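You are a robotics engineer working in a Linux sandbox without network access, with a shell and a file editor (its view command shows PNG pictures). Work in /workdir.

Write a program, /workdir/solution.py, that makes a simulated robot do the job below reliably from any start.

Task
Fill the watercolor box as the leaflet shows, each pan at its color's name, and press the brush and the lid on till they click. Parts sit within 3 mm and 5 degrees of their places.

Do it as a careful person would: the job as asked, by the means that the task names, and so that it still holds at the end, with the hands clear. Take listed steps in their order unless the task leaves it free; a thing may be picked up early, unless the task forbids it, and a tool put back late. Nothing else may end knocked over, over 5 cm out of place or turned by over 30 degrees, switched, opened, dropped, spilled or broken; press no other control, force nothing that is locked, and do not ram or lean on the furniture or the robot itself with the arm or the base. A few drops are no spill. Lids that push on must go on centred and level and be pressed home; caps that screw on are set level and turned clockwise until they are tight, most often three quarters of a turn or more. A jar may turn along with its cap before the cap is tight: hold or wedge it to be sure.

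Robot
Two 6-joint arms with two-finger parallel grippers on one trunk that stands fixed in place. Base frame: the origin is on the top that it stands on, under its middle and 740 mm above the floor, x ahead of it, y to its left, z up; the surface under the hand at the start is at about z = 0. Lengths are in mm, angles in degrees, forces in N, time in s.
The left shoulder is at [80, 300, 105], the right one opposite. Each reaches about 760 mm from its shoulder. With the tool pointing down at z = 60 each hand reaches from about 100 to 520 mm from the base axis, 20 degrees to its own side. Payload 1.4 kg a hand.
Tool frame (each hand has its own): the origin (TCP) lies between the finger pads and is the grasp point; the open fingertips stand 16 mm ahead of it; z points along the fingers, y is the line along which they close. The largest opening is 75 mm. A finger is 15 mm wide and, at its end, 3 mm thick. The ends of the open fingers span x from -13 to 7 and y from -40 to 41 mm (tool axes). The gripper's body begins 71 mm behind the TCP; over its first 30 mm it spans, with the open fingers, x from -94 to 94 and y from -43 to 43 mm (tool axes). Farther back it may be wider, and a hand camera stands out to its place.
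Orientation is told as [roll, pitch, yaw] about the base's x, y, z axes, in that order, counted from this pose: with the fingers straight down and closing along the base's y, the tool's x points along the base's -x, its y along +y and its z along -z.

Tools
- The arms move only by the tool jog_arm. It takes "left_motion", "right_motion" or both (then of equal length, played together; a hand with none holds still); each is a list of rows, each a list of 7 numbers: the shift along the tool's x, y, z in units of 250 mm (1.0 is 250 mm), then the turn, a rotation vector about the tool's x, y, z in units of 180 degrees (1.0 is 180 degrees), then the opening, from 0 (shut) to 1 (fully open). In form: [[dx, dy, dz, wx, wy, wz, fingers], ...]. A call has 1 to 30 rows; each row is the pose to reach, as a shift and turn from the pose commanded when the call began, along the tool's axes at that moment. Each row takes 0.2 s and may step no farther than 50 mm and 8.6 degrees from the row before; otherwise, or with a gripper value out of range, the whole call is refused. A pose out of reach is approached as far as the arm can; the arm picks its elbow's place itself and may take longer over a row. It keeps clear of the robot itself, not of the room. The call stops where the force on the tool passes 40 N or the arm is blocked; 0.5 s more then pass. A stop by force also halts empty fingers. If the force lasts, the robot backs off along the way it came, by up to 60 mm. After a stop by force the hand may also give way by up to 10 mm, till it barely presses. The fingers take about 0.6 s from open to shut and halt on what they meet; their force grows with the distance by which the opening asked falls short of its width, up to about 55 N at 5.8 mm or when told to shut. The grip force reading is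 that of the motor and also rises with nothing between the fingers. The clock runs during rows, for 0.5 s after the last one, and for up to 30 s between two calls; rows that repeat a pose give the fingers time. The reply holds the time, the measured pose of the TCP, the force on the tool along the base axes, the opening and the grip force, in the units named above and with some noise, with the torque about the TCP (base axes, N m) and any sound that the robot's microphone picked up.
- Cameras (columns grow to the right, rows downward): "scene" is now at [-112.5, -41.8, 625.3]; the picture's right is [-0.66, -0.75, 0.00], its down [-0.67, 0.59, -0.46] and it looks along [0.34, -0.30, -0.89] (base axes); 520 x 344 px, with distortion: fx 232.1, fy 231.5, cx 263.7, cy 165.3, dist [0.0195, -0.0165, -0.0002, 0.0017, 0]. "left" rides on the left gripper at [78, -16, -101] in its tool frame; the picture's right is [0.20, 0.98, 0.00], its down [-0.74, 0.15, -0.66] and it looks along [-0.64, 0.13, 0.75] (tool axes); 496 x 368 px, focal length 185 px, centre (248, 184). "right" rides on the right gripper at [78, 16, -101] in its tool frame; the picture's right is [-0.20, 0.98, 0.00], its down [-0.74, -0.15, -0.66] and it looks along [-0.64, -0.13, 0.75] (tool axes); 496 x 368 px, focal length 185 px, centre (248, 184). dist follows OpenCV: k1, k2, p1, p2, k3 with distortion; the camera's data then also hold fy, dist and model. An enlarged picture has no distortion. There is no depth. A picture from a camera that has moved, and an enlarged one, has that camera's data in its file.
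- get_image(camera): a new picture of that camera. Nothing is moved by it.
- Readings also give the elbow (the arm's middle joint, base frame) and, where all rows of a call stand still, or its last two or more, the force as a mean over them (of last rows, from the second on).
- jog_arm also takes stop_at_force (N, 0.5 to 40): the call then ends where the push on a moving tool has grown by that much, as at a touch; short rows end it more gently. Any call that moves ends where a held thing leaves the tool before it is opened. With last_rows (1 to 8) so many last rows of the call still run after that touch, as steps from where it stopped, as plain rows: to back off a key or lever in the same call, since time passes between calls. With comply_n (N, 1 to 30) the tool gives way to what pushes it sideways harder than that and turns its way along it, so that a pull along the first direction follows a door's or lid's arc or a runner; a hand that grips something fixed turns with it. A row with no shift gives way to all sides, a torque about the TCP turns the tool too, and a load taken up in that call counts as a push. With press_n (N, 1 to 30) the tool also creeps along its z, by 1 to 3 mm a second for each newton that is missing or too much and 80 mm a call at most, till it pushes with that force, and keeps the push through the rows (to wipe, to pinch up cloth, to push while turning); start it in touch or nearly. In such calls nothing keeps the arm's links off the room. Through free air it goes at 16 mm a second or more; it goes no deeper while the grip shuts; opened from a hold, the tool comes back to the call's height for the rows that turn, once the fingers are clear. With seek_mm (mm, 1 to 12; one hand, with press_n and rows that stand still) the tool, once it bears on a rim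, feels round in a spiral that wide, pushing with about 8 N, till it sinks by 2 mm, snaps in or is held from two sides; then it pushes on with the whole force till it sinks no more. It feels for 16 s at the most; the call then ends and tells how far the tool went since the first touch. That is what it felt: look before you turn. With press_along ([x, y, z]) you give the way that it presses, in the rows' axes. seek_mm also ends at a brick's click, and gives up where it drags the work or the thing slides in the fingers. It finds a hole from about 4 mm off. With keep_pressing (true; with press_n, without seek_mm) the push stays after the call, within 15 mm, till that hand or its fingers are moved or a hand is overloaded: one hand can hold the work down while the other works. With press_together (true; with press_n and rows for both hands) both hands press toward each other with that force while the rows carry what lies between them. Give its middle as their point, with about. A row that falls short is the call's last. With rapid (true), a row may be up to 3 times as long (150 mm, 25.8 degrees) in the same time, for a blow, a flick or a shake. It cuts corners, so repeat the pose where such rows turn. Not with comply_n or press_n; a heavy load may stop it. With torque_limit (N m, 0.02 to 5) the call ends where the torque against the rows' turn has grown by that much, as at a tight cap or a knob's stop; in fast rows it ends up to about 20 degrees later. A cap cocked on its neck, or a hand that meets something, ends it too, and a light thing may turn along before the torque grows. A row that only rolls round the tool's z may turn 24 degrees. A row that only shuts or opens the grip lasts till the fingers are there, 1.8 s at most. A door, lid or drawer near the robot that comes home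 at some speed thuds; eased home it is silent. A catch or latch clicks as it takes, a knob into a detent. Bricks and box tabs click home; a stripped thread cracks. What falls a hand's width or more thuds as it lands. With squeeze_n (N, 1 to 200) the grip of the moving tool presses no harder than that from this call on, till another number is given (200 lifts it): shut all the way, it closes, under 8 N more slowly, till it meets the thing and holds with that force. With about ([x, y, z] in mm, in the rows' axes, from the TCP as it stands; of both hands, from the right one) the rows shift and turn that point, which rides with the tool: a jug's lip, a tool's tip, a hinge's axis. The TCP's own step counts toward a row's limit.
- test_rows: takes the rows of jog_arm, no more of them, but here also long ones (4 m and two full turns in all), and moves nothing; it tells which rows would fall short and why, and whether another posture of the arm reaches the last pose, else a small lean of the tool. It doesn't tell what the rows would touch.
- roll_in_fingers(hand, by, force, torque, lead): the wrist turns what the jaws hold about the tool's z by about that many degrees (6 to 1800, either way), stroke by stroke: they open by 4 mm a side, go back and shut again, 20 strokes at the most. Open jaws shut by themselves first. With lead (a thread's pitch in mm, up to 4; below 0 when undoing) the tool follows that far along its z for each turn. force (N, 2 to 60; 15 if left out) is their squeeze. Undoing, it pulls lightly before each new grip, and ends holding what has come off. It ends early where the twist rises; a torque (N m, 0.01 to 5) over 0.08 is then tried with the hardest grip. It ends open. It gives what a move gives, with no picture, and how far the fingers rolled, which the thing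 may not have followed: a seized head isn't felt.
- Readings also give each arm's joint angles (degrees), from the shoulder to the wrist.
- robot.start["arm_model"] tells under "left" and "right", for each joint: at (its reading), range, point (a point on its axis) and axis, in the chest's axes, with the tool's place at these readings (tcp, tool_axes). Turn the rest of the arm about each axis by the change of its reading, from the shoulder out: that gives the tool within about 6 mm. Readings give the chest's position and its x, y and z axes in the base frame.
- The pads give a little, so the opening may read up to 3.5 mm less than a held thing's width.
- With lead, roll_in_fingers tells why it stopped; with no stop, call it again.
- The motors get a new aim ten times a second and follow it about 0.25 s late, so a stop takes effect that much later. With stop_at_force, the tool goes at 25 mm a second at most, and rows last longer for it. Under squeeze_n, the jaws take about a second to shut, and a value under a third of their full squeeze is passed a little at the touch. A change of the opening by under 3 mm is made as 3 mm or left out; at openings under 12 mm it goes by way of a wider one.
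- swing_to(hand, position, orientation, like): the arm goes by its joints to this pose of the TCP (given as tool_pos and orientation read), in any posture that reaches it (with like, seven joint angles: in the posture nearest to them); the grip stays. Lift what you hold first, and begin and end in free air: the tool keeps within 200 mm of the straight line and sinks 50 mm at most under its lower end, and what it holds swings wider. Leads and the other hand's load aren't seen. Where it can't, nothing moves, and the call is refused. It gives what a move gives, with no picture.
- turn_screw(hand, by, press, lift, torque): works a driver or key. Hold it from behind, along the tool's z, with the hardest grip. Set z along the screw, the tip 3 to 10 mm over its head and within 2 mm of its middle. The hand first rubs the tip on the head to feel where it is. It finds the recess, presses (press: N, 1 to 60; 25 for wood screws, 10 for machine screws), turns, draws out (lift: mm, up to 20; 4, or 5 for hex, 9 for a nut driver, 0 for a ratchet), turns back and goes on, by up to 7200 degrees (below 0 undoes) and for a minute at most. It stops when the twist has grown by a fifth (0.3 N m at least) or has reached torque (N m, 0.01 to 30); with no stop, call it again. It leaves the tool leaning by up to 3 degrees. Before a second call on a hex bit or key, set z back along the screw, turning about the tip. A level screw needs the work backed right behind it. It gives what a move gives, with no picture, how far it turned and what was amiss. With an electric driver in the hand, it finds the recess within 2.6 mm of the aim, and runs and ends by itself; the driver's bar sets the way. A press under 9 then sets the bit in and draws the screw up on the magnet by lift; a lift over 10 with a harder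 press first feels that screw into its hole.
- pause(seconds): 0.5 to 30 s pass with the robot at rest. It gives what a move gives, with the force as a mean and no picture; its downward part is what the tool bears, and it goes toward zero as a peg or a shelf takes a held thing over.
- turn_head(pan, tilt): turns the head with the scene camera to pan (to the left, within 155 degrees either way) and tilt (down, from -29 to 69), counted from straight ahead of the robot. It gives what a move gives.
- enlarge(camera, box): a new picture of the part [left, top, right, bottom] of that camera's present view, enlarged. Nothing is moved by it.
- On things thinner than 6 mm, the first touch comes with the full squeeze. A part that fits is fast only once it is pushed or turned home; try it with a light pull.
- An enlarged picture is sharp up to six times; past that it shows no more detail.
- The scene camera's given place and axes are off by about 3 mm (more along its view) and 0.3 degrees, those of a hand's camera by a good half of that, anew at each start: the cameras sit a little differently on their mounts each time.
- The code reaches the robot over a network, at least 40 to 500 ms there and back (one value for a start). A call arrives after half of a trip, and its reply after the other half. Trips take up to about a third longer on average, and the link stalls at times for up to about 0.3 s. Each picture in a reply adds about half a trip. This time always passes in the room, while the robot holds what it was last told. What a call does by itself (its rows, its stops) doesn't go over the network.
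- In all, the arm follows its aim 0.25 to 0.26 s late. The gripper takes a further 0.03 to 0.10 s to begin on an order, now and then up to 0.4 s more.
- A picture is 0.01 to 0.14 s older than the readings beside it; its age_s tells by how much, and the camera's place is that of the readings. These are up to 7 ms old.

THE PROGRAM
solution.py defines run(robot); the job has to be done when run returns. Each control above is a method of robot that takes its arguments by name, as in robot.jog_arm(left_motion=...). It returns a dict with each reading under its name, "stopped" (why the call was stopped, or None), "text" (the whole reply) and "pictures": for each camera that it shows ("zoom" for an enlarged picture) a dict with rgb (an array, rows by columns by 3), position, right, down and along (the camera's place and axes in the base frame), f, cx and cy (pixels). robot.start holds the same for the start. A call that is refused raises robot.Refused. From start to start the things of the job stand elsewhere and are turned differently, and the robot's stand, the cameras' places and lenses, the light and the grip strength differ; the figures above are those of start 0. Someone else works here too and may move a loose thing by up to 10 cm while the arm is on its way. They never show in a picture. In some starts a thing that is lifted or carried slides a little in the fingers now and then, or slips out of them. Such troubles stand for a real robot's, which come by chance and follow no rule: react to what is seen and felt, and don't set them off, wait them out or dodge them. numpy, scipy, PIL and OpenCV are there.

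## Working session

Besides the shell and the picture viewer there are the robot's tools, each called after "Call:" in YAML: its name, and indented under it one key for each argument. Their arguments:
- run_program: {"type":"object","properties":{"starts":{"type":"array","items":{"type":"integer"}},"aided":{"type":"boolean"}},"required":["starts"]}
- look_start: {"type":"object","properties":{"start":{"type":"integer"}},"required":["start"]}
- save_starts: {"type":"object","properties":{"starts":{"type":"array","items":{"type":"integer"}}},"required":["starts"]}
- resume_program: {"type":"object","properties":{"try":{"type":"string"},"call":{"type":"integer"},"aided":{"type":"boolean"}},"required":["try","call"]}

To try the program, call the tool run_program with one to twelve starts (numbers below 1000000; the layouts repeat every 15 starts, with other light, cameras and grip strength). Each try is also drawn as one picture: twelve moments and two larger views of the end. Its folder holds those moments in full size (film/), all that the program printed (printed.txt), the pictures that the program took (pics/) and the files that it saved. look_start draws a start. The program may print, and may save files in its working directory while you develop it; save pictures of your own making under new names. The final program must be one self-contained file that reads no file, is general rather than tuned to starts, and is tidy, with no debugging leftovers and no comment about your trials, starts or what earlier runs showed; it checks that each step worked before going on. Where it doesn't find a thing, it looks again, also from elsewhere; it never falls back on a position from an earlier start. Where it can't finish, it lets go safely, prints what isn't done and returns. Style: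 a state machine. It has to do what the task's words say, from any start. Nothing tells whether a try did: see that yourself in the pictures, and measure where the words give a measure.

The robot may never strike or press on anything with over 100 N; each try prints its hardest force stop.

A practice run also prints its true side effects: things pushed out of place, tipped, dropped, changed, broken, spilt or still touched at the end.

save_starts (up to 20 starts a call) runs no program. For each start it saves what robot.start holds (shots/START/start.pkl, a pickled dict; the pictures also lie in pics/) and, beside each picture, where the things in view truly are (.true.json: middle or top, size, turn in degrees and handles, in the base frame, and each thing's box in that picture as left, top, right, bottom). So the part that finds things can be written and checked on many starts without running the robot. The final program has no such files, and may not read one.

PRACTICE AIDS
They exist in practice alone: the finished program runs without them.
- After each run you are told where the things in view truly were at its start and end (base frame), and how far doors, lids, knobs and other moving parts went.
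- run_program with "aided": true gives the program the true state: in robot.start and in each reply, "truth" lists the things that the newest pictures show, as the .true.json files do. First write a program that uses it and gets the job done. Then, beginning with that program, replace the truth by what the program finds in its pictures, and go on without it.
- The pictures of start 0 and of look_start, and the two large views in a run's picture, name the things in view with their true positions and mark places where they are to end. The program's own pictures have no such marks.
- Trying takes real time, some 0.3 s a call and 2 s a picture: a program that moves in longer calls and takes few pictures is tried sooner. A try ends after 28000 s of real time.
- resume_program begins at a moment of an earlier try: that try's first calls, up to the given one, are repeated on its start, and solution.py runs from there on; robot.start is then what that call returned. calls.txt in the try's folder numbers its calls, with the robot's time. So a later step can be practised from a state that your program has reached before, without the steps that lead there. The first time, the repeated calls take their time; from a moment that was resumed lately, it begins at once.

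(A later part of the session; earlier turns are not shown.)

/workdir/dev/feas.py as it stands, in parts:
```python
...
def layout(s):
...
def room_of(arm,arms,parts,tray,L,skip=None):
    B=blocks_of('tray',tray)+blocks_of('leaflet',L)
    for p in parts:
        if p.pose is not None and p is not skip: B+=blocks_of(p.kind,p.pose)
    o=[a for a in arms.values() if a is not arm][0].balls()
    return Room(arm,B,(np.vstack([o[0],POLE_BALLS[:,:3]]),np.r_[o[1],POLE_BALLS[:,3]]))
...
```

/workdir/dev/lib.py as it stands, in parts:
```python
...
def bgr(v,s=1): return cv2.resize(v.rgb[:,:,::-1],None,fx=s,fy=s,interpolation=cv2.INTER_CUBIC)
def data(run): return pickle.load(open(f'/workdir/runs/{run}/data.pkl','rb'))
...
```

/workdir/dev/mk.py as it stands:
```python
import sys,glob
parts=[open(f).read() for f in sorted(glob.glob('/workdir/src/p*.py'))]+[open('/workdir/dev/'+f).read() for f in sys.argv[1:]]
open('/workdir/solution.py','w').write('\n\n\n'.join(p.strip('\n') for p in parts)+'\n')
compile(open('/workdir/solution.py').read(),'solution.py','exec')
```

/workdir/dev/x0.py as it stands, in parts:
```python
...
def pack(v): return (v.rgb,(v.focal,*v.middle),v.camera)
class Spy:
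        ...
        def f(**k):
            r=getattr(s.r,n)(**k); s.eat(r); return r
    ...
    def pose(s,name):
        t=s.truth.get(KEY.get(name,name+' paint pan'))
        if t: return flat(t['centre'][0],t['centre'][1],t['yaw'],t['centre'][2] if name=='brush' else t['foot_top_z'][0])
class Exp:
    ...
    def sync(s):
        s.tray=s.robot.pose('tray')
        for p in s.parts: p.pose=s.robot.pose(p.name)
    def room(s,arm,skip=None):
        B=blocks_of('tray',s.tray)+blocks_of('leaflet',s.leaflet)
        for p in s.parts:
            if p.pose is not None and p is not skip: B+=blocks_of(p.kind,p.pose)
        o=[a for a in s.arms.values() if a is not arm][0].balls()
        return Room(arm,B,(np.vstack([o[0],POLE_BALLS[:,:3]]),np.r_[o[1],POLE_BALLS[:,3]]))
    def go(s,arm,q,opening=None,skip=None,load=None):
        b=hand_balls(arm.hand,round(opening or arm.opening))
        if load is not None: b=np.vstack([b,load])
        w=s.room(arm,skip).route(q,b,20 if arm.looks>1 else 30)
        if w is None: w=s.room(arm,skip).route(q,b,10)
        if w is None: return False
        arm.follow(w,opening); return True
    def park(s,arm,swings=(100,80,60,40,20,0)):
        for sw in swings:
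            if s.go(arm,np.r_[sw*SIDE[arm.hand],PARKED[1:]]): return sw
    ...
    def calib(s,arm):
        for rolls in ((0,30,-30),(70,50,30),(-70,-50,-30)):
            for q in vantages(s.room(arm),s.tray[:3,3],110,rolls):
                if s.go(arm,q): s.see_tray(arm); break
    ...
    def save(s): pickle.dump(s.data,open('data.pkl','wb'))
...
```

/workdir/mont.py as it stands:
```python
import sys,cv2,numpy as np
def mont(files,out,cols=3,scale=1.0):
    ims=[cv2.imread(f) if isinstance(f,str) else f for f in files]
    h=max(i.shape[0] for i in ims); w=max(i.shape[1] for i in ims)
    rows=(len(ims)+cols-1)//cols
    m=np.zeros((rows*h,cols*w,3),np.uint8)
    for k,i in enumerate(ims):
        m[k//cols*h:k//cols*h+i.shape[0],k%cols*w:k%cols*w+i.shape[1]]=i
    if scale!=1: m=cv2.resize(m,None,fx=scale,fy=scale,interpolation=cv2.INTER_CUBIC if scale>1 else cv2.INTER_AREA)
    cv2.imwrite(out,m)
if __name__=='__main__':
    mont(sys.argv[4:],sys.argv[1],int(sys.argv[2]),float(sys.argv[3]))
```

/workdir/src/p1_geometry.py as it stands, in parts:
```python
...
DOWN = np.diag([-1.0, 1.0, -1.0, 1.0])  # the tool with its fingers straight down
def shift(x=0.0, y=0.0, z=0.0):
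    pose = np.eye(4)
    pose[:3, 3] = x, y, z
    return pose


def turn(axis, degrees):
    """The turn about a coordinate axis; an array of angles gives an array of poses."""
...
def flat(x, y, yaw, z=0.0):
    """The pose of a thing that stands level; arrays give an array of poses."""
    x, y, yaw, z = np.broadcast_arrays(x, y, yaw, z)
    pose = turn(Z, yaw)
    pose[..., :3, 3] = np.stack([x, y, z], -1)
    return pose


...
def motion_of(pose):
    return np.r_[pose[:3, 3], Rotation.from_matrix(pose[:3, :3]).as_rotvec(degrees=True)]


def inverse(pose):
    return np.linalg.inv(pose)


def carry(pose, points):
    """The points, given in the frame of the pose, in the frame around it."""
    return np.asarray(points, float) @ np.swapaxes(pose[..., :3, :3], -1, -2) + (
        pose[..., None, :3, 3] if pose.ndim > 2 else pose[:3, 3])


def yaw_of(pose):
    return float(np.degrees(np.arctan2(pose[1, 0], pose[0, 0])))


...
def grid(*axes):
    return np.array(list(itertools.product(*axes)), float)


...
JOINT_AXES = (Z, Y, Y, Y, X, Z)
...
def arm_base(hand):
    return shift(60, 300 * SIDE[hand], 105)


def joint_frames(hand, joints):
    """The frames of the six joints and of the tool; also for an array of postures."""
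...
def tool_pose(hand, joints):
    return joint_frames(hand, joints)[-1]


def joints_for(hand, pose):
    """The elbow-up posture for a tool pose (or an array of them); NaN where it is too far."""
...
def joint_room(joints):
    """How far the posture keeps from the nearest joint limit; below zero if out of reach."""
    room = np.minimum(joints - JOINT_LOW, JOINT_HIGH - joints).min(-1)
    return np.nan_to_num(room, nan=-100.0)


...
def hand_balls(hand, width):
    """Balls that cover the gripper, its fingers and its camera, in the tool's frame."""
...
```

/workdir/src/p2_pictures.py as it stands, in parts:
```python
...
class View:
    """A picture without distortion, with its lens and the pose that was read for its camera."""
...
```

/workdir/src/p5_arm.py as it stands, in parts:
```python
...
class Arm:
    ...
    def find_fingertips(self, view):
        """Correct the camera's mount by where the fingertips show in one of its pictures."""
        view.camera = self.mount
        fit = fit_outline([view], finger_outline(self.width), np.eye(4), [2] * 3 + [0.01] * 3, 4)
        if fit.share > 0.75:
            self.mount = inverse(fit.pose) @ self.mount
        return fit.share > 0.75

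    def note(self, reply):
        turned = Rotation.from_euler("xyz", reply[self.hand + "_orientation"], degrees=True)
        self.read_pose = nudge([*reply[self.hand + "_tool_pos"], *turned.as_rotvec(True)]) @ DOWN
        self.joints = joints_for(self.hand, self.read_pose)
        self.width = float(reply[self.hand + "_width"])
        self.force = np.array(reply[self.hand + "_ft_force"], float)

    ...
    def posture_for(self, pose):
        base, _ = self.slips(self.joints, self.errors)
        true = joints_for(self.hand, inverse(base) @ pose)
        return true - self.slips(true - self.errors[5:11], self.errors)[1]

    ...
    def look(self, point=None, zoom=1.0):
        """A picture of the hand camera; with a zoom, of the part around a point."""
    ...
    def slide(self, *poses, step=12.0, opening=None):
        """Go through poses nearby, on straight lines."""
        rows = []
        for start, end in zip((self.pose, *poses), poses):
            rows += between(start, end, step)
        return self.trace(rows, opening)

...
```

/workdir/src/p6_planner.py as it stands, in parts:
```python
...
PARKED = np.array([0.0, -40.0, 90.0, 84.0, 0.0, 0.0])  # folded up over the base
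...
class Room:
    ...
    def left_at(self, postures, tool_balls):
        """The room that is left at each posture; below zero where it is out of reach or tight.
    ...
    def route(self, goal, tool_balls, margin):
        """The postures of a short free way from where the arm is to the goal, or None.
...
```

Call:
run_program:
  starts: [4,7,6,2]
  aided: true

```text
start 4: the program ran to its end; ended at 30 s after 14 calls; force stops 0; side effects: none; picture: runs/015_start4/film.png
truly, at the start (base frame, mm): watercolor tray middle [503.0, -43.0, 14.0], turned 3.0 degrees; yellow paint pan middle [261.0, 21.0, 7.0], turned 17.0 degrees; orange paint pan middle [255.0, -67.0, 7.0], turned -18.0 degrees; red paint pan middle [92.0, 121.0, 7.0], turned -107.0 degrees; pink paint pan middle [166.0, 50.0, 7.0], turned 99.0 degrees; purple paint pan middle [213.0, -175.0, 7.0], turned 117.0 degrees; blue paint pan middle [377.0, 112.0, 7.0], turned -41.0 degrees; teal paint pan middle [298.0, 92.0, 7.0], turned 89.0 degrees; green paint pan middle [321.0, -53.0, 7.0], turned -34.0 degrees; brown paint pan middle [334.0, -215.0, 7.0], turned -112.0 degrees; black paint pan middle [316.0, 41.0, 7.0], turned -18.0 degrees; amber vial middle [285.0, 137.0, 15.0], turned 15.0 degrees; steel water cup middle [420.0, -163.0, 14.0], turned -75.0 degrees; square mixing dish middle [105.0, -48.0, 9.0], turned 77.0 degrees; travel brush middle [605.0, 118.0, 17.0], turned -29.0 degrees; clear lid middle [785.0, -20.0, 30.0], turned 83.0 degrees
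truly, at the end (base frame, mm): watercolor tray middle [503.0, -43.0, 14.0], turned 3.0 degrees; blue paint pan middle [377.0, 112.0, 7.0], turned -41.0 degrees; brown paint pan middle [334.0, -215.0, 7.0], turned -112.0 degrees; amber vial middle [285.0, 137.0, 15.0], turned 15.0 degrees; steel water cup middle [420.0, -163.0, 14.0], turned -75.0 degrees; travel brush middle [605.0, 118.0, 17.0], turned -29.0 degrees; clear lid middle [785.0, -20.0, 30.0], turned 83.0 degrees; brush rest middle [605.0, 118.0, 8.0], turned -29.0 degrees; leaflet middle [526.0, 278.0, 133.0], turned -2.0 degrees
0 0 no way
no way
no way
real 42

start 7: the program ran to its end; ended at 31 s after 14 calls; force stops 0; side effects: none; picture: runs/015_start7/film.png
truly, at the start (base frame, mm): watercolor tray middle [523.0, -121.0, 14.0], turned 143.0 degrees; yellow paint pan middle [376.0, 64.0, 7.0], turned 63.0 degrees; orange paint pan middle [234.0, -151.0, 7.0], turned -157.0 degrees; red paint pan middle [167.0, 48.0, 7.0], turned -19.0 degrees; pink paint pan middle [103.0, -20.0, 7.0], turned -11.0 degrees; purple paint pan middle [179.0, -262.0, 7.0], turned -75.0 degrees; blue paint pan middle [347.0, 121.0, 7.0], turned 167.0 degrees; teal paint pan middle [219.0, 57.0, 7.0], turned -28.0 degrees; green paint pan middle [313.0, 46.0, 7.0], turned -6.0 degrees; brown paint pan middle [341.0, -29.0, 7.0], turned 95.0 degrees; black paint pan middle [208.0, -20.0, 7.0], turned -34.0 degrees; amber vial middle [273.0, -14.0, 15.0], turned -178.0 degrees; steel water cup middle [464.0, 87.0, 14.0], turned 91.0 degrees; square mixing dish middle [267.0, 239.0, 9.0], turned -10.0 degrees; travel brush middle [576.0, 102.0, 17.0], turned -30.0 degrees; clear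 lid middle [776.0, 21.0, 30.0], turned 86.0 degrees
truly, at the end (base frame, mm): watercolor tray middle [523.0, -121.0, 14.0], turned 143.0 degrees; yellow paint pan middle [376.0, 64.0, 7.0], turned 63.0 degrees; blue paint pan middle [347.0, 121.0, 7.0], turned 167.0 degrees; steel water cup middle [464.0, 87.0, 14.0], turned 91.0 degrees; square mixing dish middle [267.0, 239.0, 9.0], turned -10.0 degrees; travel brush middle [576.0, 102.0, 17.0], turned -30.0 degrees; clear lid middle [776.0, 21.0, 30.0], turned 86.0 degrees; brush rest middle [576.0, 102.0, 8.0], turned -30.0 degrees; leaflet middle [542.0, 281.0, 133.0], turned 1.0 degrees
0 0 no way
no way
no way
real 42

start 6: the program ran to its end; ended at 61 s after 39 calls; force stops 0; side effects: wc lid is still touched; picture: runs/015_start6/film.png
truly, at the start (base frame, mm): watercolor tray middle [508.0, -145.0, 14.0], turned 74.0 degrees; yellow paint pan middle [254.0, 7.0, 7.0], turned -137.0 degrees; orange paint pan middle [243.0, -83.0, 7.0], turned -20.0 degrees; red paint pan middle [167.0, 90.0, 7.0], turned 95.0 degrees; pink paint pan middle [92.0, 24.0, 7.0], turned 81.0 degrees; purple paint pan middle [242.0, -137.0, 7.0], turned 76.0 degrees; blue paint pan middle [343.0, 133.0, 7.0], turned -59.0 degrees; teal paint pan middle [340.0, 66.0, 7.0], turned -6.0 degrees; green paint pan middle [346.0, -34.0, 7.0], turned -20.0 degrees; brown paint pan middle [317.0, -138.0, 7.0], turned -63.0 degrees; black paint pan middle [193.0, 17.0, 7.0], turned 10.0 degrees; amber vial middle [182.0, -144.0, 15.0], turned -66.0 degrees; steel water cup middle [409.0, 110.0, 14.0], turned -33.0 degrees; square mixing dish middle [239.0, 149.0, 9.0], turned 10.0 degrees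; travel brush middle [534.0, 63.0, 17.0], turned 1.0 degrees; clear lid middle [785.0, -134.0, 30.0], turned -142.0 degrees
truly, at the end (base frame, mm): watercolor tray middle [508.0, -145.0, 14.0], turned 74.0 degrees; travel brush middle [534.0, 63.0, 17.0], turned 1.0 degrees; clear lid middle [787.0, -145.0, 30.0], turned -140.0 degrees; brush rest middle [534.0, 63.0, 8.0], turned 1.0 degrees; leaflet middle [561.0, 285.0, 133.0], turned -1.0 degrees
0 0 dist 625 lean 45 press 10 way 70 [-2.4  3.6  7.3] tool [ 21. -42. -13.] spot [ 3. -6.] [ 1. -8.] 1 None
dist 624 lean 45 press 15 way 70 [-0.4  4.4  7.7] tool [ 28. -34. -16.] spot [ 3. -4.] [ 2. -7.] 1 None
dist 624 lean 45 press 15 way 0 [3.9 0.2 9.3] tool [  3.   2. -16.] spot [ 2. -0.] [ 2. -0.] 0 None
real 91

start 2: the program ran to its end; ended at 61 s after 39 calls; force stops 0; side effects: wc lid is still touched; picture: runs/015_start2/film.png
truly, at the start (base frame, mm): watercolor tray middle [485.0, -132.0, 14.0], turned -109.0 degrees; yellow paint pan middle [235.0, -24.0, 7.0], turned -7.0 degrees; orange paint pan middle [328.0, -46.0, 7.0], turned 171.0 degrees; red paint pan middle [123.0, -8.0, 7.0], turned -13.0 degrees; pink paint pan middle [208.0, 88.0, 7.0], turned 2.0 degrees; purple paint pan middle [89.0, -90.0, 7.0], turned -86.0 degrees; blue paint pan middle [436.0, 77.0, 7.0], turned -9.0 degrees; teal paint pan middle [338.0, 113.0, 7.0], turned -14.0 degrees; green paint pan middle [338.0, 41.0, 7.0], turned -179.0 degrees; brown paint pan middle [282.0, -152.0, 7.0], turned -16.0 degrees; black paint pan middle [183.0, -22.0, 7.0], turned -10.0 degrees; amber vial middle [199.0, 209.0, 15.0], turned -163.0 degrees; steel water cup middle [435.0, 134.0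, 14.0], turned 83.0 degrees; square mixing dish middle [250.0, 278.0, 9.0], turned 98.0 degrees; travel brush middle [566.0, 114.0, 17.0], turned 23.0 degrees; clear lid middle [796.0, -121.0, 30.0], turned 50.0 degrees
truly, at the end (base frame, mm): watercolor tray middle [485.0, -132.0, 14.0], turned -109.0 degrees; blue paint pan middle [436.0, 77.0, 7.0], turned -9.0 degrees; teal paint pan middle [338.0, 113.0, 7.0], turned -14.0 degrees; steel water cup middle [435.0, 134.0, 14.0], turned 83.0 degrees; square mixing dish middle [250.0, 278.0, 9.0], turned 98.0 degrees; travel brush middle [566.0, 114.0, 17.0], turned 23.0 degrees; clear lid middle [795.0, -135.0, 30.0], turned 56.0 degrees; brush rest middle [566.0, 114.0, 8.0], turned 23.0 degrees; leaflet middle [538.0, 277.0, 133.0], turned -1.0 degrees
0 0 dist 642 lean 50 press 8 way 70 [1.7 3.6 5.5] tool [ 14. -46. -12.] spot [ 2. -5.] [ 2. -5.] 1 None
dist 643 lean 65 press 15 way 70 [ 0.6  7.  10.6] tool [ 11. -41. -15.] spot [  2. -23.] [  1. -23.] 5 None
dist 640 lean 50 press 15 way 0 [-0.9  0.3  9.5] tool [-10.  -1. -16.] spot [2. 3.] [2. 3.] 0 None
real 95
```

```bash
cd /workdir/dev; python3 -c "
from lib import *
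ims=[]
for run in ('015_start6','015_start2'):
    for d in data(run):
        if d[0]=='snap':
            ims.append(bgr(View(*d[1]))); print(run,d[2],d[3][:3,3],d[5]['lid'][:2,3])
mont(ims,'/workdir/pics/m.png',4,0.95)
"; cut -c1-260 ../runs/015_start6/calls.txt | tail -28
```

```text
015_start6 drag hover [ 658.19 -165.98   54.28] [ 785. -134.]
015_start6 dragged [ 678.12 -208.4    40.98] [ 787. -138.]
015_start6 drag hover [ 656.58 -172.91   54.37] [ 785. -140.]
015_start6 dragged [ 683.98 -207.8    38.18] [ 788. -144.]
015_start6 drag hover [ 659.75 -180.88   53.9 ] [ 786. -145.]
015_start6 dragged [ 662.3  -179.51   36.87] [ 788. -145.]
015_start2 drag hover [ 677.83 -175.26   53.7 ] [ 796. -121.]
015_start2 dragged [ 691.06 -222.6    41.24] [ 797. -124.]
015_start2 drag hover [ 677.51 -180.91   48.3 ] [ 797. -124.]
015_start2 dragged [ 688.12 -221.44   33.12] [ 794. -138.]
015_start2 drag hover [ 680.34 -203.22   50.69] [ 794. -136.]
015_start2 dragged [ 668.94 -203.85   34.81] [ 795. -135.]
12 27.4 s jog_arm
13 28.7 s jog_arm
14 28.9 s get_image
15 33.7 s jog_arm
16 33.9 s get_image
17 34.2 s get_image
18 36.0 s jog_arm
19 36.2 s get_image
20 36.5 s get_image
21 38.1 s jog_arm
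22 39.4 s jog_arm
23 39.6 s get_image
24 44.4 s jog_arm
25 44.6 s get_image
26 44.9 s get_image
27 46.7 s jog_arm
28 46.9 s get_image
29 47.2 s get_image
30 48.6 s jog_arm
31 49.8 s jog_arm
32 50.0 s get_image
33 54.7 s jog_arm
34 54.9 s get_image
35 55.2 s get_image
36 57.0 s jog_arm
37 57.2 s get_image
38 60.4 s turn_head
39 60.6 s get_image
```

View /workdir/pics/m.png

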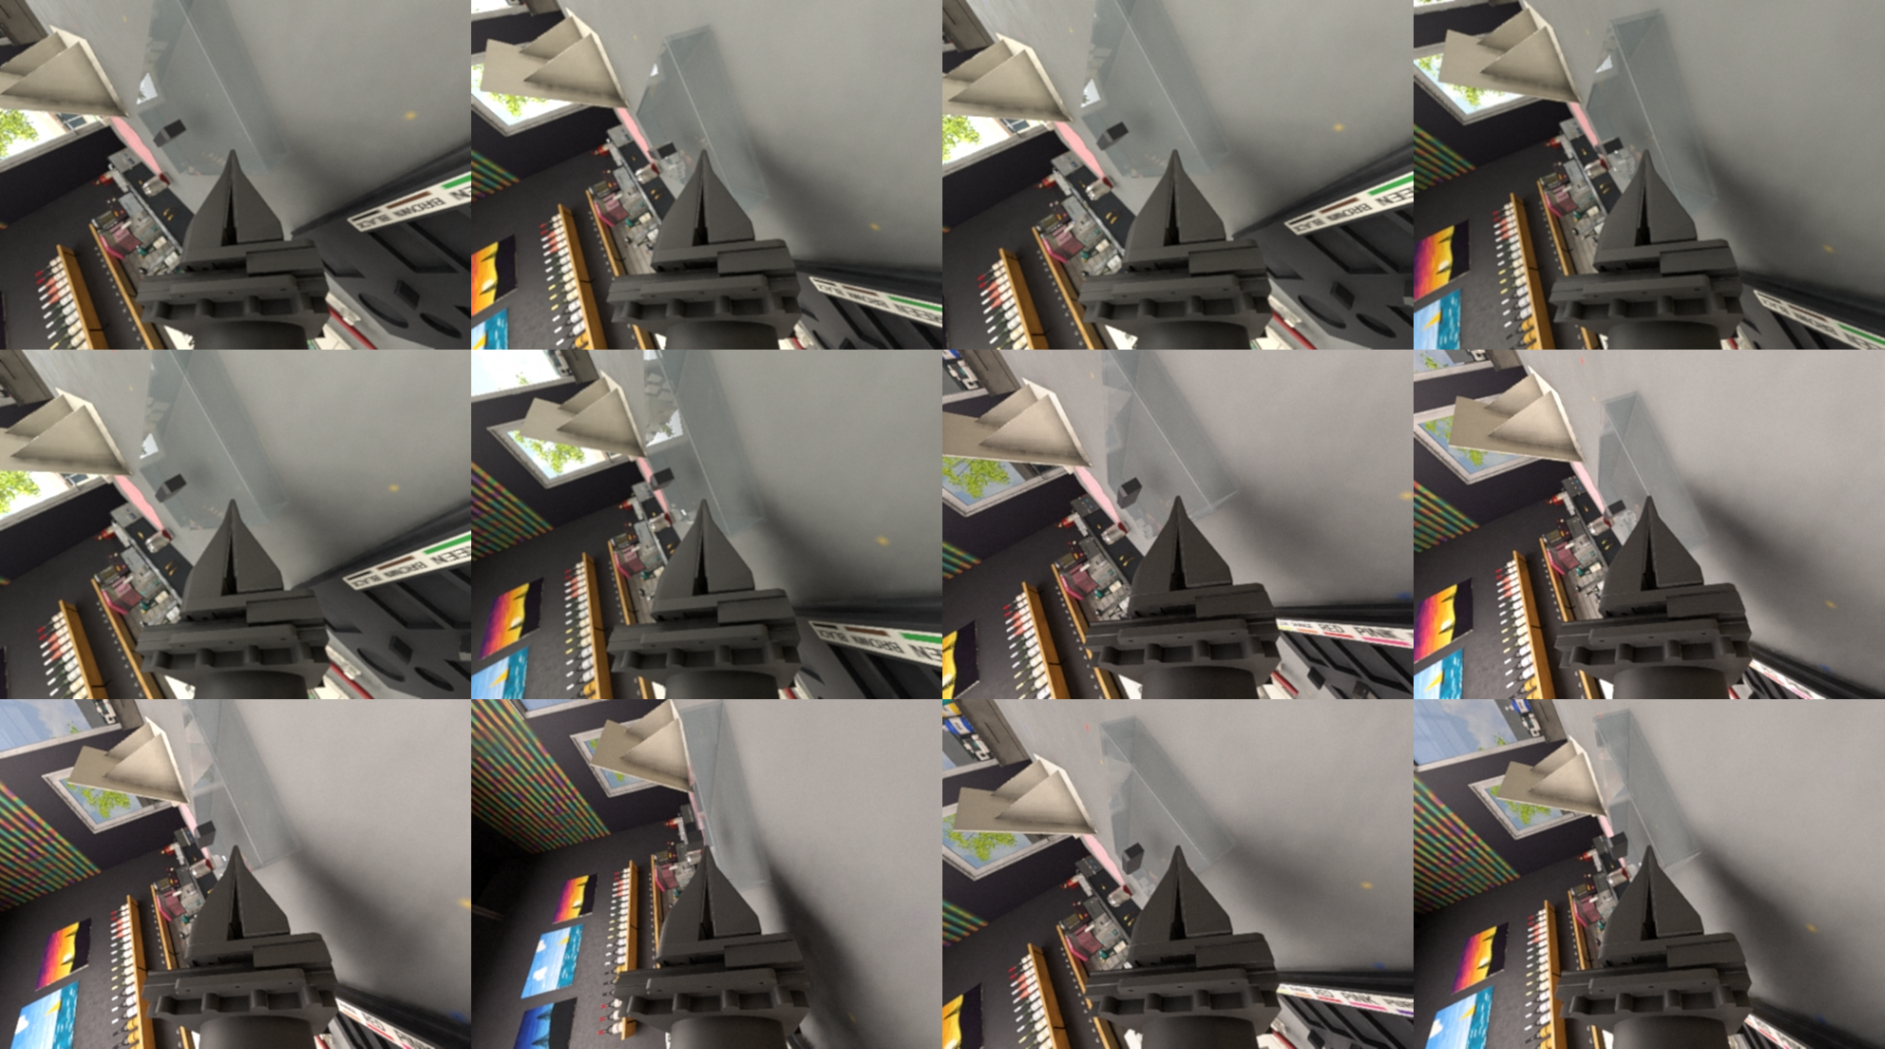

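```bash
cd /workdir/dev; cat > t3.py <<'EOF'
from feas import *
for run in ('015_start6','015_start2'):
    for d in data(run):
        if d[0]=='snap': print(d[2],joints_for('right',d[3]).round(1))
for s in (4,7):
    parts,tray,L,arms=layout(s); arm=arms['right']; arms['left'].joints=PARKED; p=parts[-1]; b=arm_base('right')[:3,3]
    arm.joints=[d for d in data(f'015_start{s}') if d[0]=='tray'][-1][3]
    c=min(carry(p.pose,grid((-108,108),(-48,48),(40,))),key=lambda c:np.linalg.norm(c-b)); out=np.degrees(np.arctan2(*(c-b)[1::-1])); print(np.hypot(*(c-b)[:2]))
    r=room_of(arm,arms,parts,tray,L); r2=room_of(arm,arms,parts,tray,L,p)
    for lean in (35,40,45,50,55,60,65,70,75):
        for roll in (90,0):
            tool=flat(c[0],c[1],out,c[2])@turn(Y,-lean)@turn(Z,roll)@DOWN@shift(z=-16)
            q=arm.posture_for(np.array([shift(z=30)@tool,tool])); B=hand_balls('right',0)
            if joint_room(q).min()>0:
                w=r.route(q[0],B,20)
                print(lean,roll,q[1].round(),r.left_at(q,B).round(),r2.left_at(q,B).round(),None if w is None else len(w))
EOF
python3 t3.py
```

```text
drag hover [ 17.7  43.8  76.5  14.6   3.6 -86. ]
dragged [ 11.4  43.3  88.   -6.   -3.8 -92.2]
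drag hover [ 17.2  43.3  77.2  14.7   3.9 -86.2]
dragged [ 11.2  44.5  89.8 -12.3  -4.7 -92.7]
drag hover [ 16.3  43.6  76.5  15.2   3.6 -86.3]
dragged [ 16.6  42.8  95.6 -18.5   4.3 -88.2]
drag hover [ 16.4  45.8  76.7   7.7   3.9 -86.5]
dragged [ 10.1  45.3  87.6 -10.9  -3.1 -92.8]
drag hover [ 16.2  44.6  94.  -23.8   4.9 -87.7]
dragged [ 10.   51.4 100.8 -50.5  -4.3 -92.3]
drag hover [ 14.   45.8  77.    8.    4.4 -86.4]
dragged [ 14.5  44.2  98.3 -27.2   5.3 -88.5]
687.8035368969697
45 90 [ 20.  63.  41.  31.   3. -87.] [30.  1.] [44. 39.] 21
50 90 [ 20.  58.  55.  17.   4. -87.] [30.  0.] [44. 38.] 21
55 90 [ 20.  55.  64.   6.   4. -87.] [30.  0.] [44. 32.] 22
55 0 [15. 61. 45. 19.  0.  0.] [28. -2.] [37. 11.] 10
60 90 [ 20.  54.  72.  -5.   4. -88.] [30. -0.] [44. 24.] 22
60 0 [15. 56. 58.  6.  0.  0.] [27. -3.] [27. -3.] 11
65 90 [ 20.  53.  77. -15.   4. -88.] [30. -0.] [44. 16.] 23
65 0 [15. 54. 67. -6.  0.  0.] [ 14. -16.] [ 14. -16.] 12
70 90 [ 20.  54.  81. -25.   5. -88.] [30. -0.] [38.  8.] 23
70 0 [ 15.  52.  74. -16.   0.   0.] [  1. -29.] [  1. -29.] 13
75 90 [ 20.  56.  84. -35.   5. -89.] [29. -1.] [29. -1.] 24
75 0 [ 15.  52.  79. -27.   0.   0.] [-12. -42.] [-12. -42.] None
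695.1911210192872
50 90 [ 23.  61.  50.  20.   3. -87.] [30.  0.] [44. 38.] 23
55 90 [ 23.  57.  60.   7.   4. -87.] [30.  0.] [44. 33.] 23
55 0 [18. 64. 38. 22. -0. -0.] [24. -3.] [24. -3.] 11
60 90 [ 23.  56.  68.  -4.   4. -88.] [30. -0.] [44. 25.] 24
60 0 [18. 59. 53.  8.  0.  0.] [ 14. -16.] [ 14. -16.] 13
65 90 [ 23.  55.  74. -14.   4. -88.] [30. -0.] [44. 16.] 24
65 0 [18. 56. 63. -4. -0. -0.] [  0. -30.] [  0. -30.] 12
70 90 [ 23.  56.  78. -24.   5. -88.] [30. -0.] [38.  8.] 24
70 0 [ 18.  54.  71. -15.  -0.  -0.] [-13. -29.] [-13. -29.] None
75 90 [ 23.  57.  81. -33.   5. -89.] [29. -1.] [30.  0.] 25
75 0 [ 18.  54.  76. -25.   0.  -0.] [-26. -42.] [-26. -42.] None
```

```bash
cd /workdir/dev; sed -i 's/round(opening or arm.opening)/round(arm.opening if opening is None else opening)/' x0.py; cat > x6.py <<'EOF'
def snap(E,arm,tag,point=None,zoom=1):
    v=arm.look(point,zoom); E.data.append(('snap',pack(v),tag,arm.pose,arm.width,{n:E.robot.pose(n) for n in ('lid','brush','tray')},getattr(arm,'held',None))); return v
KK=np.array([80,80,80,5,5,5.])
def jac(hand,q,tip=16):
    F=joint_frames(hand,q); p=carry(F[-1],(0,0,tip))
    return np.array([np.r_[np.cross(f[:3,a],p-f[:3,3])/1000,f[:3,a]] for f,a in zip(F,JOINT_AXES)])
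def against(arm,pose,force):
    q=arm.posture_for(pose); return q+np.degrees(jac(arm.hand,q)[:,:3]@force/KK)
class Seq:
    def __init__(s,E,arm): s.E,s.arm,s.cmd=E,arm,arm.read_pose; s.log('start')
    def log(s,tag):
        a=s.arm; r=s.E.robot.last; w=np.r_[r[a.hand+'_ft_force'],r[a.hand+'_torque']]
        s.E.data.append(('log',tag,joints_for(a.hand,s.cmd),a.joints,w,a.pose))
    def play(s,Q,tag):
        a=s.arm; P=tool_pose(a.hand,np.array(Q)); rows=[[*(motion_of(inverse(s.cmd)@p)/((250,)*3+(180,)*3)).tolist(),a.opening/75] for p in P]
        r=s.E.robot.jog_arm(**{a.hand+'_motion':rows}); a.note(r); s.cmd=P[-1]; s.log(tag)
        if r['stopped']: print('STOP',r['stopped'])
def attempt(E,arm,press,pull,way,length,elbow,roll=90):
    p=E.by['lid']; E.robot.get_image(camera='scene'); p.pose=E.robot.pose('lid'); b=arm_base(arm.hand)[:3,3]
    c=min(carry(p.pose,grid((-112,112),(-52,52),(38,))),key=lambda c:np.linalg.norm(c-b)); out=np.degrees(np.arctan2(*(c-b)[1::-1]))
    best=None
    for lean in (20,25,30,35,40,45,50,55,60,65):
        for sg in (1,-1):
            tool=flat(c[0],c[1],out,c[2])@turn(Y,-lean)@turn(Z,roll*sg)@DOWN@shift(z=-16)
            q=arm.posture_for(np.array([shift(z=30)@tool,tool]))
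            if best is None and joint_room(q).min()>8 and q[:,2].min()>elbow and E.room(arm,p).left_at(q,hand_balls(arm.hand,0)).min()>0: best=lean,tool,q
    if best is None: print('no pose',np.hypot(*(c-b)[:2])); return
    lean,tool,q=best
    if not E.go(arm,q[0],0): print('no way'); return
    arm.slide(shift(z=12)@tool); F0=arm.force; snap(E,arm,'drag hover'); S=Seq(E,arm)
    d=(b-c)*(1,1,0); d/=np.linalg.norm(d); d=turn(Z,way)[:3,:3]@d; N=np.array([0,0,-press])
    S.play([against(arm,shift(z=h)@tool,N*0) for h in (6,0)]+[against(arm,tool,N*k) for k in (.25,.5,.75,1,1,1)],'pressed'); snap(E,arm,'pressed'); p0=arm.pose; F1=arm.force
    S.play([against(arm,shift(*d*s)@tool,N+d*pull*min(1,s/15)) for s in np.r_[np.linspace(0,length,11)[1:],length,length]],'dragged'); snap(E,arm,'dragged'); p1=arm.pose; F2=arm.force
    end=shift(*d*length)@tool
    S.play([against(arm,end,(N+d*pull)*k) for k in (.75,.5,.25,0)]+[against(arm,shift(z=h)@end,N*0) for h in (10,20,30,40,40,40)],'up'); E.robot.get_image(camera='scene')
    n=E.robot.pose('lid'); loc=carry(inverse(p.pose),c)
    print('dist %d'%np.hypot(*(c-b)[:2]),'lean',lean,'roll',roll,'press',press,pull,'way',way,'F',(F1-F0).round(),(F2-F0).round(),'off',motion_of(inverse(tool)@p0).round(),motion_of(inverse(end)@p1).round(),'want',(d*length)[:2].round(),'spot',(carry(n,loc)-c)[:2].round(),round(yaw_of(n)-yaw_of(p.pose)))
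def run(robot):
    E=Exp(robot); t0=time.time(); x=round(E.tray[0,3])
    try:
        for a in E.arms.values(): E.park(a,(0,))
        arm=E.arms['right']; arm.find_fingertips(arm.look(carry(arm.pose,(0,0,8)),2.5))
        V={503:[(6,2,65,60,60),(10,4,65,60,60),(8,3,20,50,60),(8,3,65,50,55,0)],523:[(10,4,70,60,55),(5,2,70,60,55),(8,0,70,50,55),(8,3,20,50,55)],485:[(4,2,70,60,60),(8,3,70,60,60,0),(8,3,0,50,60),(12,5,70,50,60)]}.get(x,[(8,3,70,60,60),(6,2,70,60,50,0),(12,4,70,60,60),(8,3,0,40,60)])
        E.calib(arm); E.sync()
        for v in V:
            try: attempt(E,arm,*v)
            except Trouble as e: print(v,e)
        robot.turn_head(pan=150,tilt=-20); robot.get_image(camera='scene')
    finally:
        E.save(); print('real',round(time.time()-t0))
EOF
python3 mk.py x0.py x6.py
```

```text
(no output)
```

Call:
run_program:
  starts: [4,7,6,2]
  aided: true

```text
start 4: the program ran to its end; ended at 50 s after 27 calls; force stops 4, the hardest at 56 N; side effects: long craft table is still touched; picture: runs/016_start4/film.png
truly, at the start (base frame, mm): watercolor tray middle [503.0, -43.0, 14.0], turned 3.0 degrees; yellow paint pan middle [261.0, 21.0, 7.0], turned 17.0 degrees; orange paint pan middle [255.0, -67.0, 7.0], turned -18.0 degrees; red paint pan middle [92.0, 121.0, 7.0], turned -107.0 degrees; pink paint pan middle [166.0, 50.0, 7.0], turned 99.0 degrees; purple paint pan middle [213.0, -175.0, 7.0], turned 117.0 degrees; blue paint pan middle [377.0, 112.0, 7.0], turned -41.0 degrees; teal paint pan middle [298.0, 92.0, 7.0], turned 89.0 degrees; green paint pan middle [321.0, -53.0, 7.0], turned -34.0 degrees; brown paint pan middle [334.0, -215.0, 7.0], turned -112.0 degrees; black paint pan middle [316.0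, 41.0, 7.0], turned -18.0 degrees; amber vial middle [285.0, 137.0, 15.0], turned 15.0 degrees; steel water cup middle [420.0, -163.0, 14.0], turned -75.0 degrees; square mixing dish middle [105.0, -48.0, 9.0], turned 77.0 degrees; travel brush middle [605.0, 118.0, 17.0], turned -29.0 degrees; clear lid middle [785.0, -20.0, 30.0], turned 83.0 degrees
truly, at the end (base frame, mm): watercolor tray middle [503.0, -43.0, 14.0], turned 3.0 degrees; blue paint pan middle [377.0, 112.0, 7.0], turned -41.0 degrees; amber vial middle [285.0, 137.0, 15.0], turned 15.0 degrees; clear lid middle [782.0, -35.0, 30.0], turned 83.0 degrees; leaflet middle [526.0, 278.0, 133.0], turned -2.0 degrees
STOP stopped in row 11 (right hand): the force on the tool passed its limit at 40 N (the readings are from after the stop); the commanded pose is now the measured one
STOP stopped in row 5 (right hand): the force on the tool passed its limit at 40 N (the readings are from after the stop); the commanded pose is now the measured one
dist 682 lean 55 roll 90 press 6 2 way 65 F [-6. -1. 20.] [ 0. 24. -3.] off [ 2. 17.  4. -2.  1. -1.] [-0. 37. 10. -5.  1. -1.] want [-11. -59.] spot [ -3. -15.] 0
(10, 4, 65, 60, 60) the right arm was stopped: stopped in row 2 (right hand): the force on the tool passed its limit at 40 N (the readings are from after the stop); the commanded pose is now the measured one
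(8, 3, 20, 50, 60) the right arm was stopped: stopped in row 3 (right hand): the force on the tool passed its limit at 56 N (the readings are from after the stop); the commanded pose is now the measured one
no pose 675.9883053264647
real 75

start 7: the program crashed; ended at 41 s after 19 calls; force stops 0; side effects: wc tray is still touched; picture: runs/016_start7/film.png
truly, at the start (base frame, mm): watercolor tray middle [523.0, -121.0, 14.0], turned 143.0 degrees; yellow paint pan middle [376.0, 64.0, 7.0], turned 63.0 degrees; orange paint pan middle [234.0, -151.0, 7.0], turned -157.0 degrees; red paint pan middle [167.0, 48.0, 7.0], turned -19.0 degrees; pink paint pan middle [103.0, -20.0, 7.0], turned -11.0 degrees; purple paint pan middle [179.0, -262.0, 7.0], turned -75.0 degrees; blue paint pan middle [347.0, 121.0, 7.0], turned 167.0 degrees; teal paint pan middle [219.0, 57.0, 7.0], turned -28.0 degrees; green paint pan middle [313.0, 46.0, 7.0], turned -6.0 degrees; brown paint pan middle [341.0, -29.0, 7.0], turned 95.0 degrees; black paint pan middle [208.0, -20.0, 7.0], turned -34.0 degrees; amber vial middle [273.0, -14.0, 15.0], turned -178.0 degrees; steel water cup middle [464.0, 87.0, 14.0], turned 91.0 degrees; square mixing dish middle [267.0, 239.0, 9.0], turned -10.0 degrees; travel brush middle [576.0, 102.0, 17.0], turned -30.0 degrees; clear lid middle [776.0, 21.0, 30.0], turned 86.0 degrees
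truly, at the end (base frame, mm): watercolor tray middle [525.0, -126.0, 14.0], turned 141.0 degrees; yellow paint pan middle [376.0, 64.0, 7.0], turned 63.0 degrees; orange paint pan middle [234.0, -151.0, 7.0], turned -157.0 degrees; red paint pan middle [167.0, 48.0, 7.0], turned -19.0 degrees; pink paint pan middle [103.0, -20.0, 7.0], turned -11.0 degrees; purple paint pan middle [179.0, -262.0, 7.0], turned -75.0 degrees; blue paint pan middle [347.0, 121.0, 7.0], turned 167.0 degrees; teal paint pan middle [219.0, 57.0, 7.0], turned -28.0 degrees; green paint pan middle [313.0, 46.0, 7.0], turned -6.0 degrees; brown paint pan middle [341.0, -29.0, 7.0], turned 95.0 degrees; black paint pan middle [208.0, -20.0, 7.0], turned -34.0 degrees; amber vial middle [273.0, -14.0, 15.0], turned -178.0 degrees; steel water cup middle [464.0, 87.0, 14.0], turned 91.0 degrees; square mixing dish middle [267.0, 239.0, 9.0], turned -10.0 degrees; travel brush middle [576.0, 102.0, 17.0], turned -30.0 degrees; clear lid middle [775.0, 6.0, 30.0], turned 88.0 degrees
STOP stopped in row 8 (right hand): the arm was blocked (hand on something outside); the commanded pose is now the measured one
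real 60
Traceback (most recent call last):
  File "solution.py", line 1310, in run
    try: attempt(E,arm,*v)
         ~~~~~~~^^^^^^^^^^
  File "solution.py", line 1299, in attempt
    S.play([against(arm,end,(N+d*pull)*k) for k in (.75,.5,.25,0)]+[against(arm,shift(z=h)@end,N*0) for h in (10,20,30,40,40,40)],'up'); E.robot.get_image(camera='scene')
    ~~~~~~^^^^^^^^^^^^^^^^^^^^^^^^^^^^^^^^^^^^^^^^^^^^^^^^^^^^^^^^^^^^^^^^^^^^^^^^^^^^^^^^^^^^^^^^^^^^^^^^^^^^^^^^^^^^^^^^^^^^^^^^^^^^^
  File "solution.py", line 1280, in play
    r=s.E.robot.jog_arm(**{a.hand+'_motion':rows}); a.note(r); s.cmd=P[-1]; s.log(tag)
  File "solution.py", line 1146, in f
    r=getattr(s.r,n)(**k); s.eat(r); return r
Refused: row 1 steps farther than a row can; nothing moved

start 6: the program ran to its end; ended at 82 s after 52 calls; force stops 1, the hardest at 45 N; side effects: none; picture: runs/016_start6/film.png
truly, at the start (base frame, mm): watercolor tray middle [508.0, -145.0, 14.0], turned 74.0 degrees; yellow paint pan middle [254.0, 7.0, 7.0], turned -137.0 degrees; orange paint pan middle [243.0, -83.0, 7.0], turned -20.0 degrees; red paint pan middle [167.0, 90.0, 7.0], turned 95.0 degrees; pink paint pan middle [92.0, 24.0, 7.0], turned 81.0 degrees; purple paint pan middle [242.0, -137.0, 7.0], turned 76.0 degrees; blue paint pan middle [343.0, 133.0, 7.0], turned -59.0 degrees; teal paint pan middle [340.0, 66.0, 7.0], turned -6.0 degrees; green paint pan middle [346.0, -34.0, 7.0], turned -20.0 degrees; brown paint pan middle [317.0, -138.0, 7.0], turned -63.0 degrees; black paint pan middle [193.0, 17.0, 7.0], turned 10.0 degrees; amber vial middle [182.0, -144.0, 15.0], turned -66.0 degrees; steel water cup middle [409.0, 110.0, 14.0], turned -33.0 degrees;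 square mixing dish middle [239.0, 149.0, 9.0], turned 10.0 degrees; travel brush middle [534.0, 63.0, 17.0], turned 1.0 degrees; clear lid middle [785.0, -134.0, 30.0], turned -142.0 degrees
truly, at the end (base frame, mm): watercolor tray middle [508.0, -145.0, 14.0], turned 74.0 degrees; blue paint pan middle [343.0, 133.0, 7.0], turned -59.0 degrees; teal paint pan middle [340.0, 66.0, 7.0], turned -6.0 degrees; green paint pan middle [346.0, -34.0, 7.0], turned -20.0 degrees; steel water cup middle [409.0, 110.0, 14.0], turned -33.0 degrees; travel brush middle [534.0, 63.0, 17.0], turned 1.0 degrees; clear lid middle [720.0, -279.0, 30.0], turned -130.0 degrees; brush rest middle [534.0, 63.0, 8.0], turned 1.0 degrees; leaflet middle [561.0, 285.0, 133.0], turned -1.0 degrees
dist 620 lean 40 roll 90 press 8 3 way 70 F [-9. -1. 27.] [-3.  7. 20.] off [ 1. 20. 10. -4.  1. -1.] [ 1. 14. 13. -2. -0. -1.] want [ -7. -60.] spot [ -2. -52.] 0
dist 608 lean 40 roll 0 press 6 2 way 70 F [-9. -2. 24.] [-6.  6. 17.] off [10. -0.  3. -0.  2. -0.] [ 2.  6.  7. -2. -0.  1.] want [-12. -59.] spot [ -5. -45.] 5
STOP stopped in row 7 (right hand): the force on the tool passed its limit at 45 N (the readings are from after the stop); the commanded pose is now the measured one
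dist 599 lean 35 roll 90 press 12 4 way 70 F [-7. -1.  4.] [2. 4. 8.] off [ 3. -2.  6.  2.  1. -1.] [22.  3.  5.  1.  6.  2.] want [-17. -58.] spot [-19. -73.] 7
dist 579 lean 30 roll 90 press 8 3 way 0 F [-3.  0. 23.] [ 9. -1. 19.] off [-1. 16. 11. -3.  0. -0.] [ 0.  9. 14. -1.  0. -1.] want [-40.   2.] spot [-30.   1.] 0
real 126

start 2: the program crashed; ended at 58 s after 40 calls; force stops 2, the hardest at 46 N; side effects: none; picture: runs/016_start2/film.png
truly, at the start (base frame, mm): watercolor tray middle [485.0, -132.0, 14.0], turned -109.0 degrees; yellow paint pan middle [235.0, -24.0, 7.0], turned -7.0 degrees; orange paint pan middle [328.0, -46.0, 7.0], turned 171.0 degrees; red paint pan middle [123.0, -8.0, 7.0], turned -13.0 degrees; pink paint pan middle [208.0, 88.0, 7.0], turned 2.0 degrees; purple paint pan middle [89.0, -90.0, 7.0], turned -86.0 degrees; blue paint pan middle [436.0, 77.0, 7.0], turned -9.0 degrees; teal paint pan middle [338.0, 113.0, 7.0], turned -14.0 degrees; green paint pan middle [338.0, 41.0, 7.0], turned -179.0 degrees; brown paint pan middle [282.0, -152.0, 7.0], turned -16.0 degrees; black paint pan middle [183.0, -22.0, 7.0], turned -10.0 degrees; amber vial middle [199.0, 209.0, 15.0], turned -163.0 degrees; steel water cup middle [435.0, 134.0, 14.0], turned 83.0 degrees; square mixing dish middle [250.0, 278.0, 9.0], turned 98.0 degrees; travel brush middle [566.0, 114.0, 17.0], turned 23.0 degrees; clear lid middle [796.0, -121.0, 30.0], turned 50.0 degrees
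truly, at the end (base frame, mm): watercolor tray middle [485.0, -132.0, 14.0], turned -109.0 degrees; yellow paint pan middle [235.0, -24.0, 7.0], turned -7.0 degrees; orange paint pan middle [328.0, -46.0, 7.0], turned 171.0 degrees; red paint pan middle [123.0, -8.0, 7.0], turned -13.0 degrees; pink paint pan middle [208.0, 88.0, 7.0], turned 2.0 degrees; purple paint pan middle [89.0, -90.0, 7.0], turned -86.0 degrees; blue paint pan middle [436.0, 77.0, 7.0], turned -9.0 degrees; teal paint pan middle [338.0, 113.0, 7.0], turned -14.0 degrees; green paint pan middle [338.0, 41.0, 7.0], turned -179.0 degrees; brown paint pan middle [282.0, -152.0, 7.0], turned -16.0 degrees; black paint pan middle [183.0, -22.0, 7.0], turned -10.0 degrees; amber vial middle [199.0, 209.0, 15.0], turned -163.0 degrees; steel water cup middle [435.0, 134.0, 14.0], turned 83.0 degrees; square mixing dish middle [250.0, 278.0, 9.0], turned 98.0 degrees; travel brush middle [566.0, 114.0, 17.0], turned 23.0 degrees; clear lid middle [801.0, -129.0, 30.0], turned 53.0 degrees
dist 636 lean 45 roll 90 press 4 2 way 70 F [-5. -2. 14.] [1. 4. 4.] off [ 1.  8.  3. -1.  1. -0.] [-0. 42. 10. -8. -0.  0.] want [ -9. -59.] spot [ 1. -3.] 1
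no pose 637.2232559159305
STOP stopped in row 7 (right hand): the force on the tool passed its limit at 40 N (the readings are from after the stop); the commanded pose is now the measured one
dist 637 lean 45 roll 90 press 8 3 way 0 F [-4. -0. 27.] [ 1. -1.  4.] off [ 1. 22.  9. -3.  0.  0.] [ 1. 23. 30. -6.  1.  0.] want [-49. -10.] spot [ 7. -0.] 0
STOP stopped in row 8 (right hand): the force on the tool passed its limit at 46 N (the readings are from after the stop); the commanded pose is now the measured one
real 92
Traceback (most recent call last):
  File "solution.py", line 1310, in run
    try: attempt(E,arm,*v)
         ~~~~~~~^^^^^^^^^^
  File "solution.py", line 1299, in attempt
    S.play([against(arm,end,(N+d*pull)*k) for k in (.75,.5,.25,0)]+[against(arm,shift(z=h)@end,N*0) for h in (10,20,30,40,40,40)],'up'); E.robot.get_image(camera='scene')
    ~~~~~~^^^^^^^^^^^^^^^^^^^^^^^^^^^^^^^^^^^^^^^^^^^^^^^^^^^^^^^^^^^^^^^^^^^^^^^^^^^^^^^^^^^^^^^^^^^^^^^^^^^^^^^^^^^^^^^^^^^^^^^^^^^^^
  File "solution.py", line 1280, in play
    r=s.E.robot.jog_arm(**{a.hand+'_motion':rows}); a.note(r); s.cmd=P[-1]; s.log(tag)
  File "solution.py", line 1146, in f
    r=getattr(s.r,n)(**k); s.eat(r); return r
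Refused: row 1 steps farther than a row can; nothing moved
```

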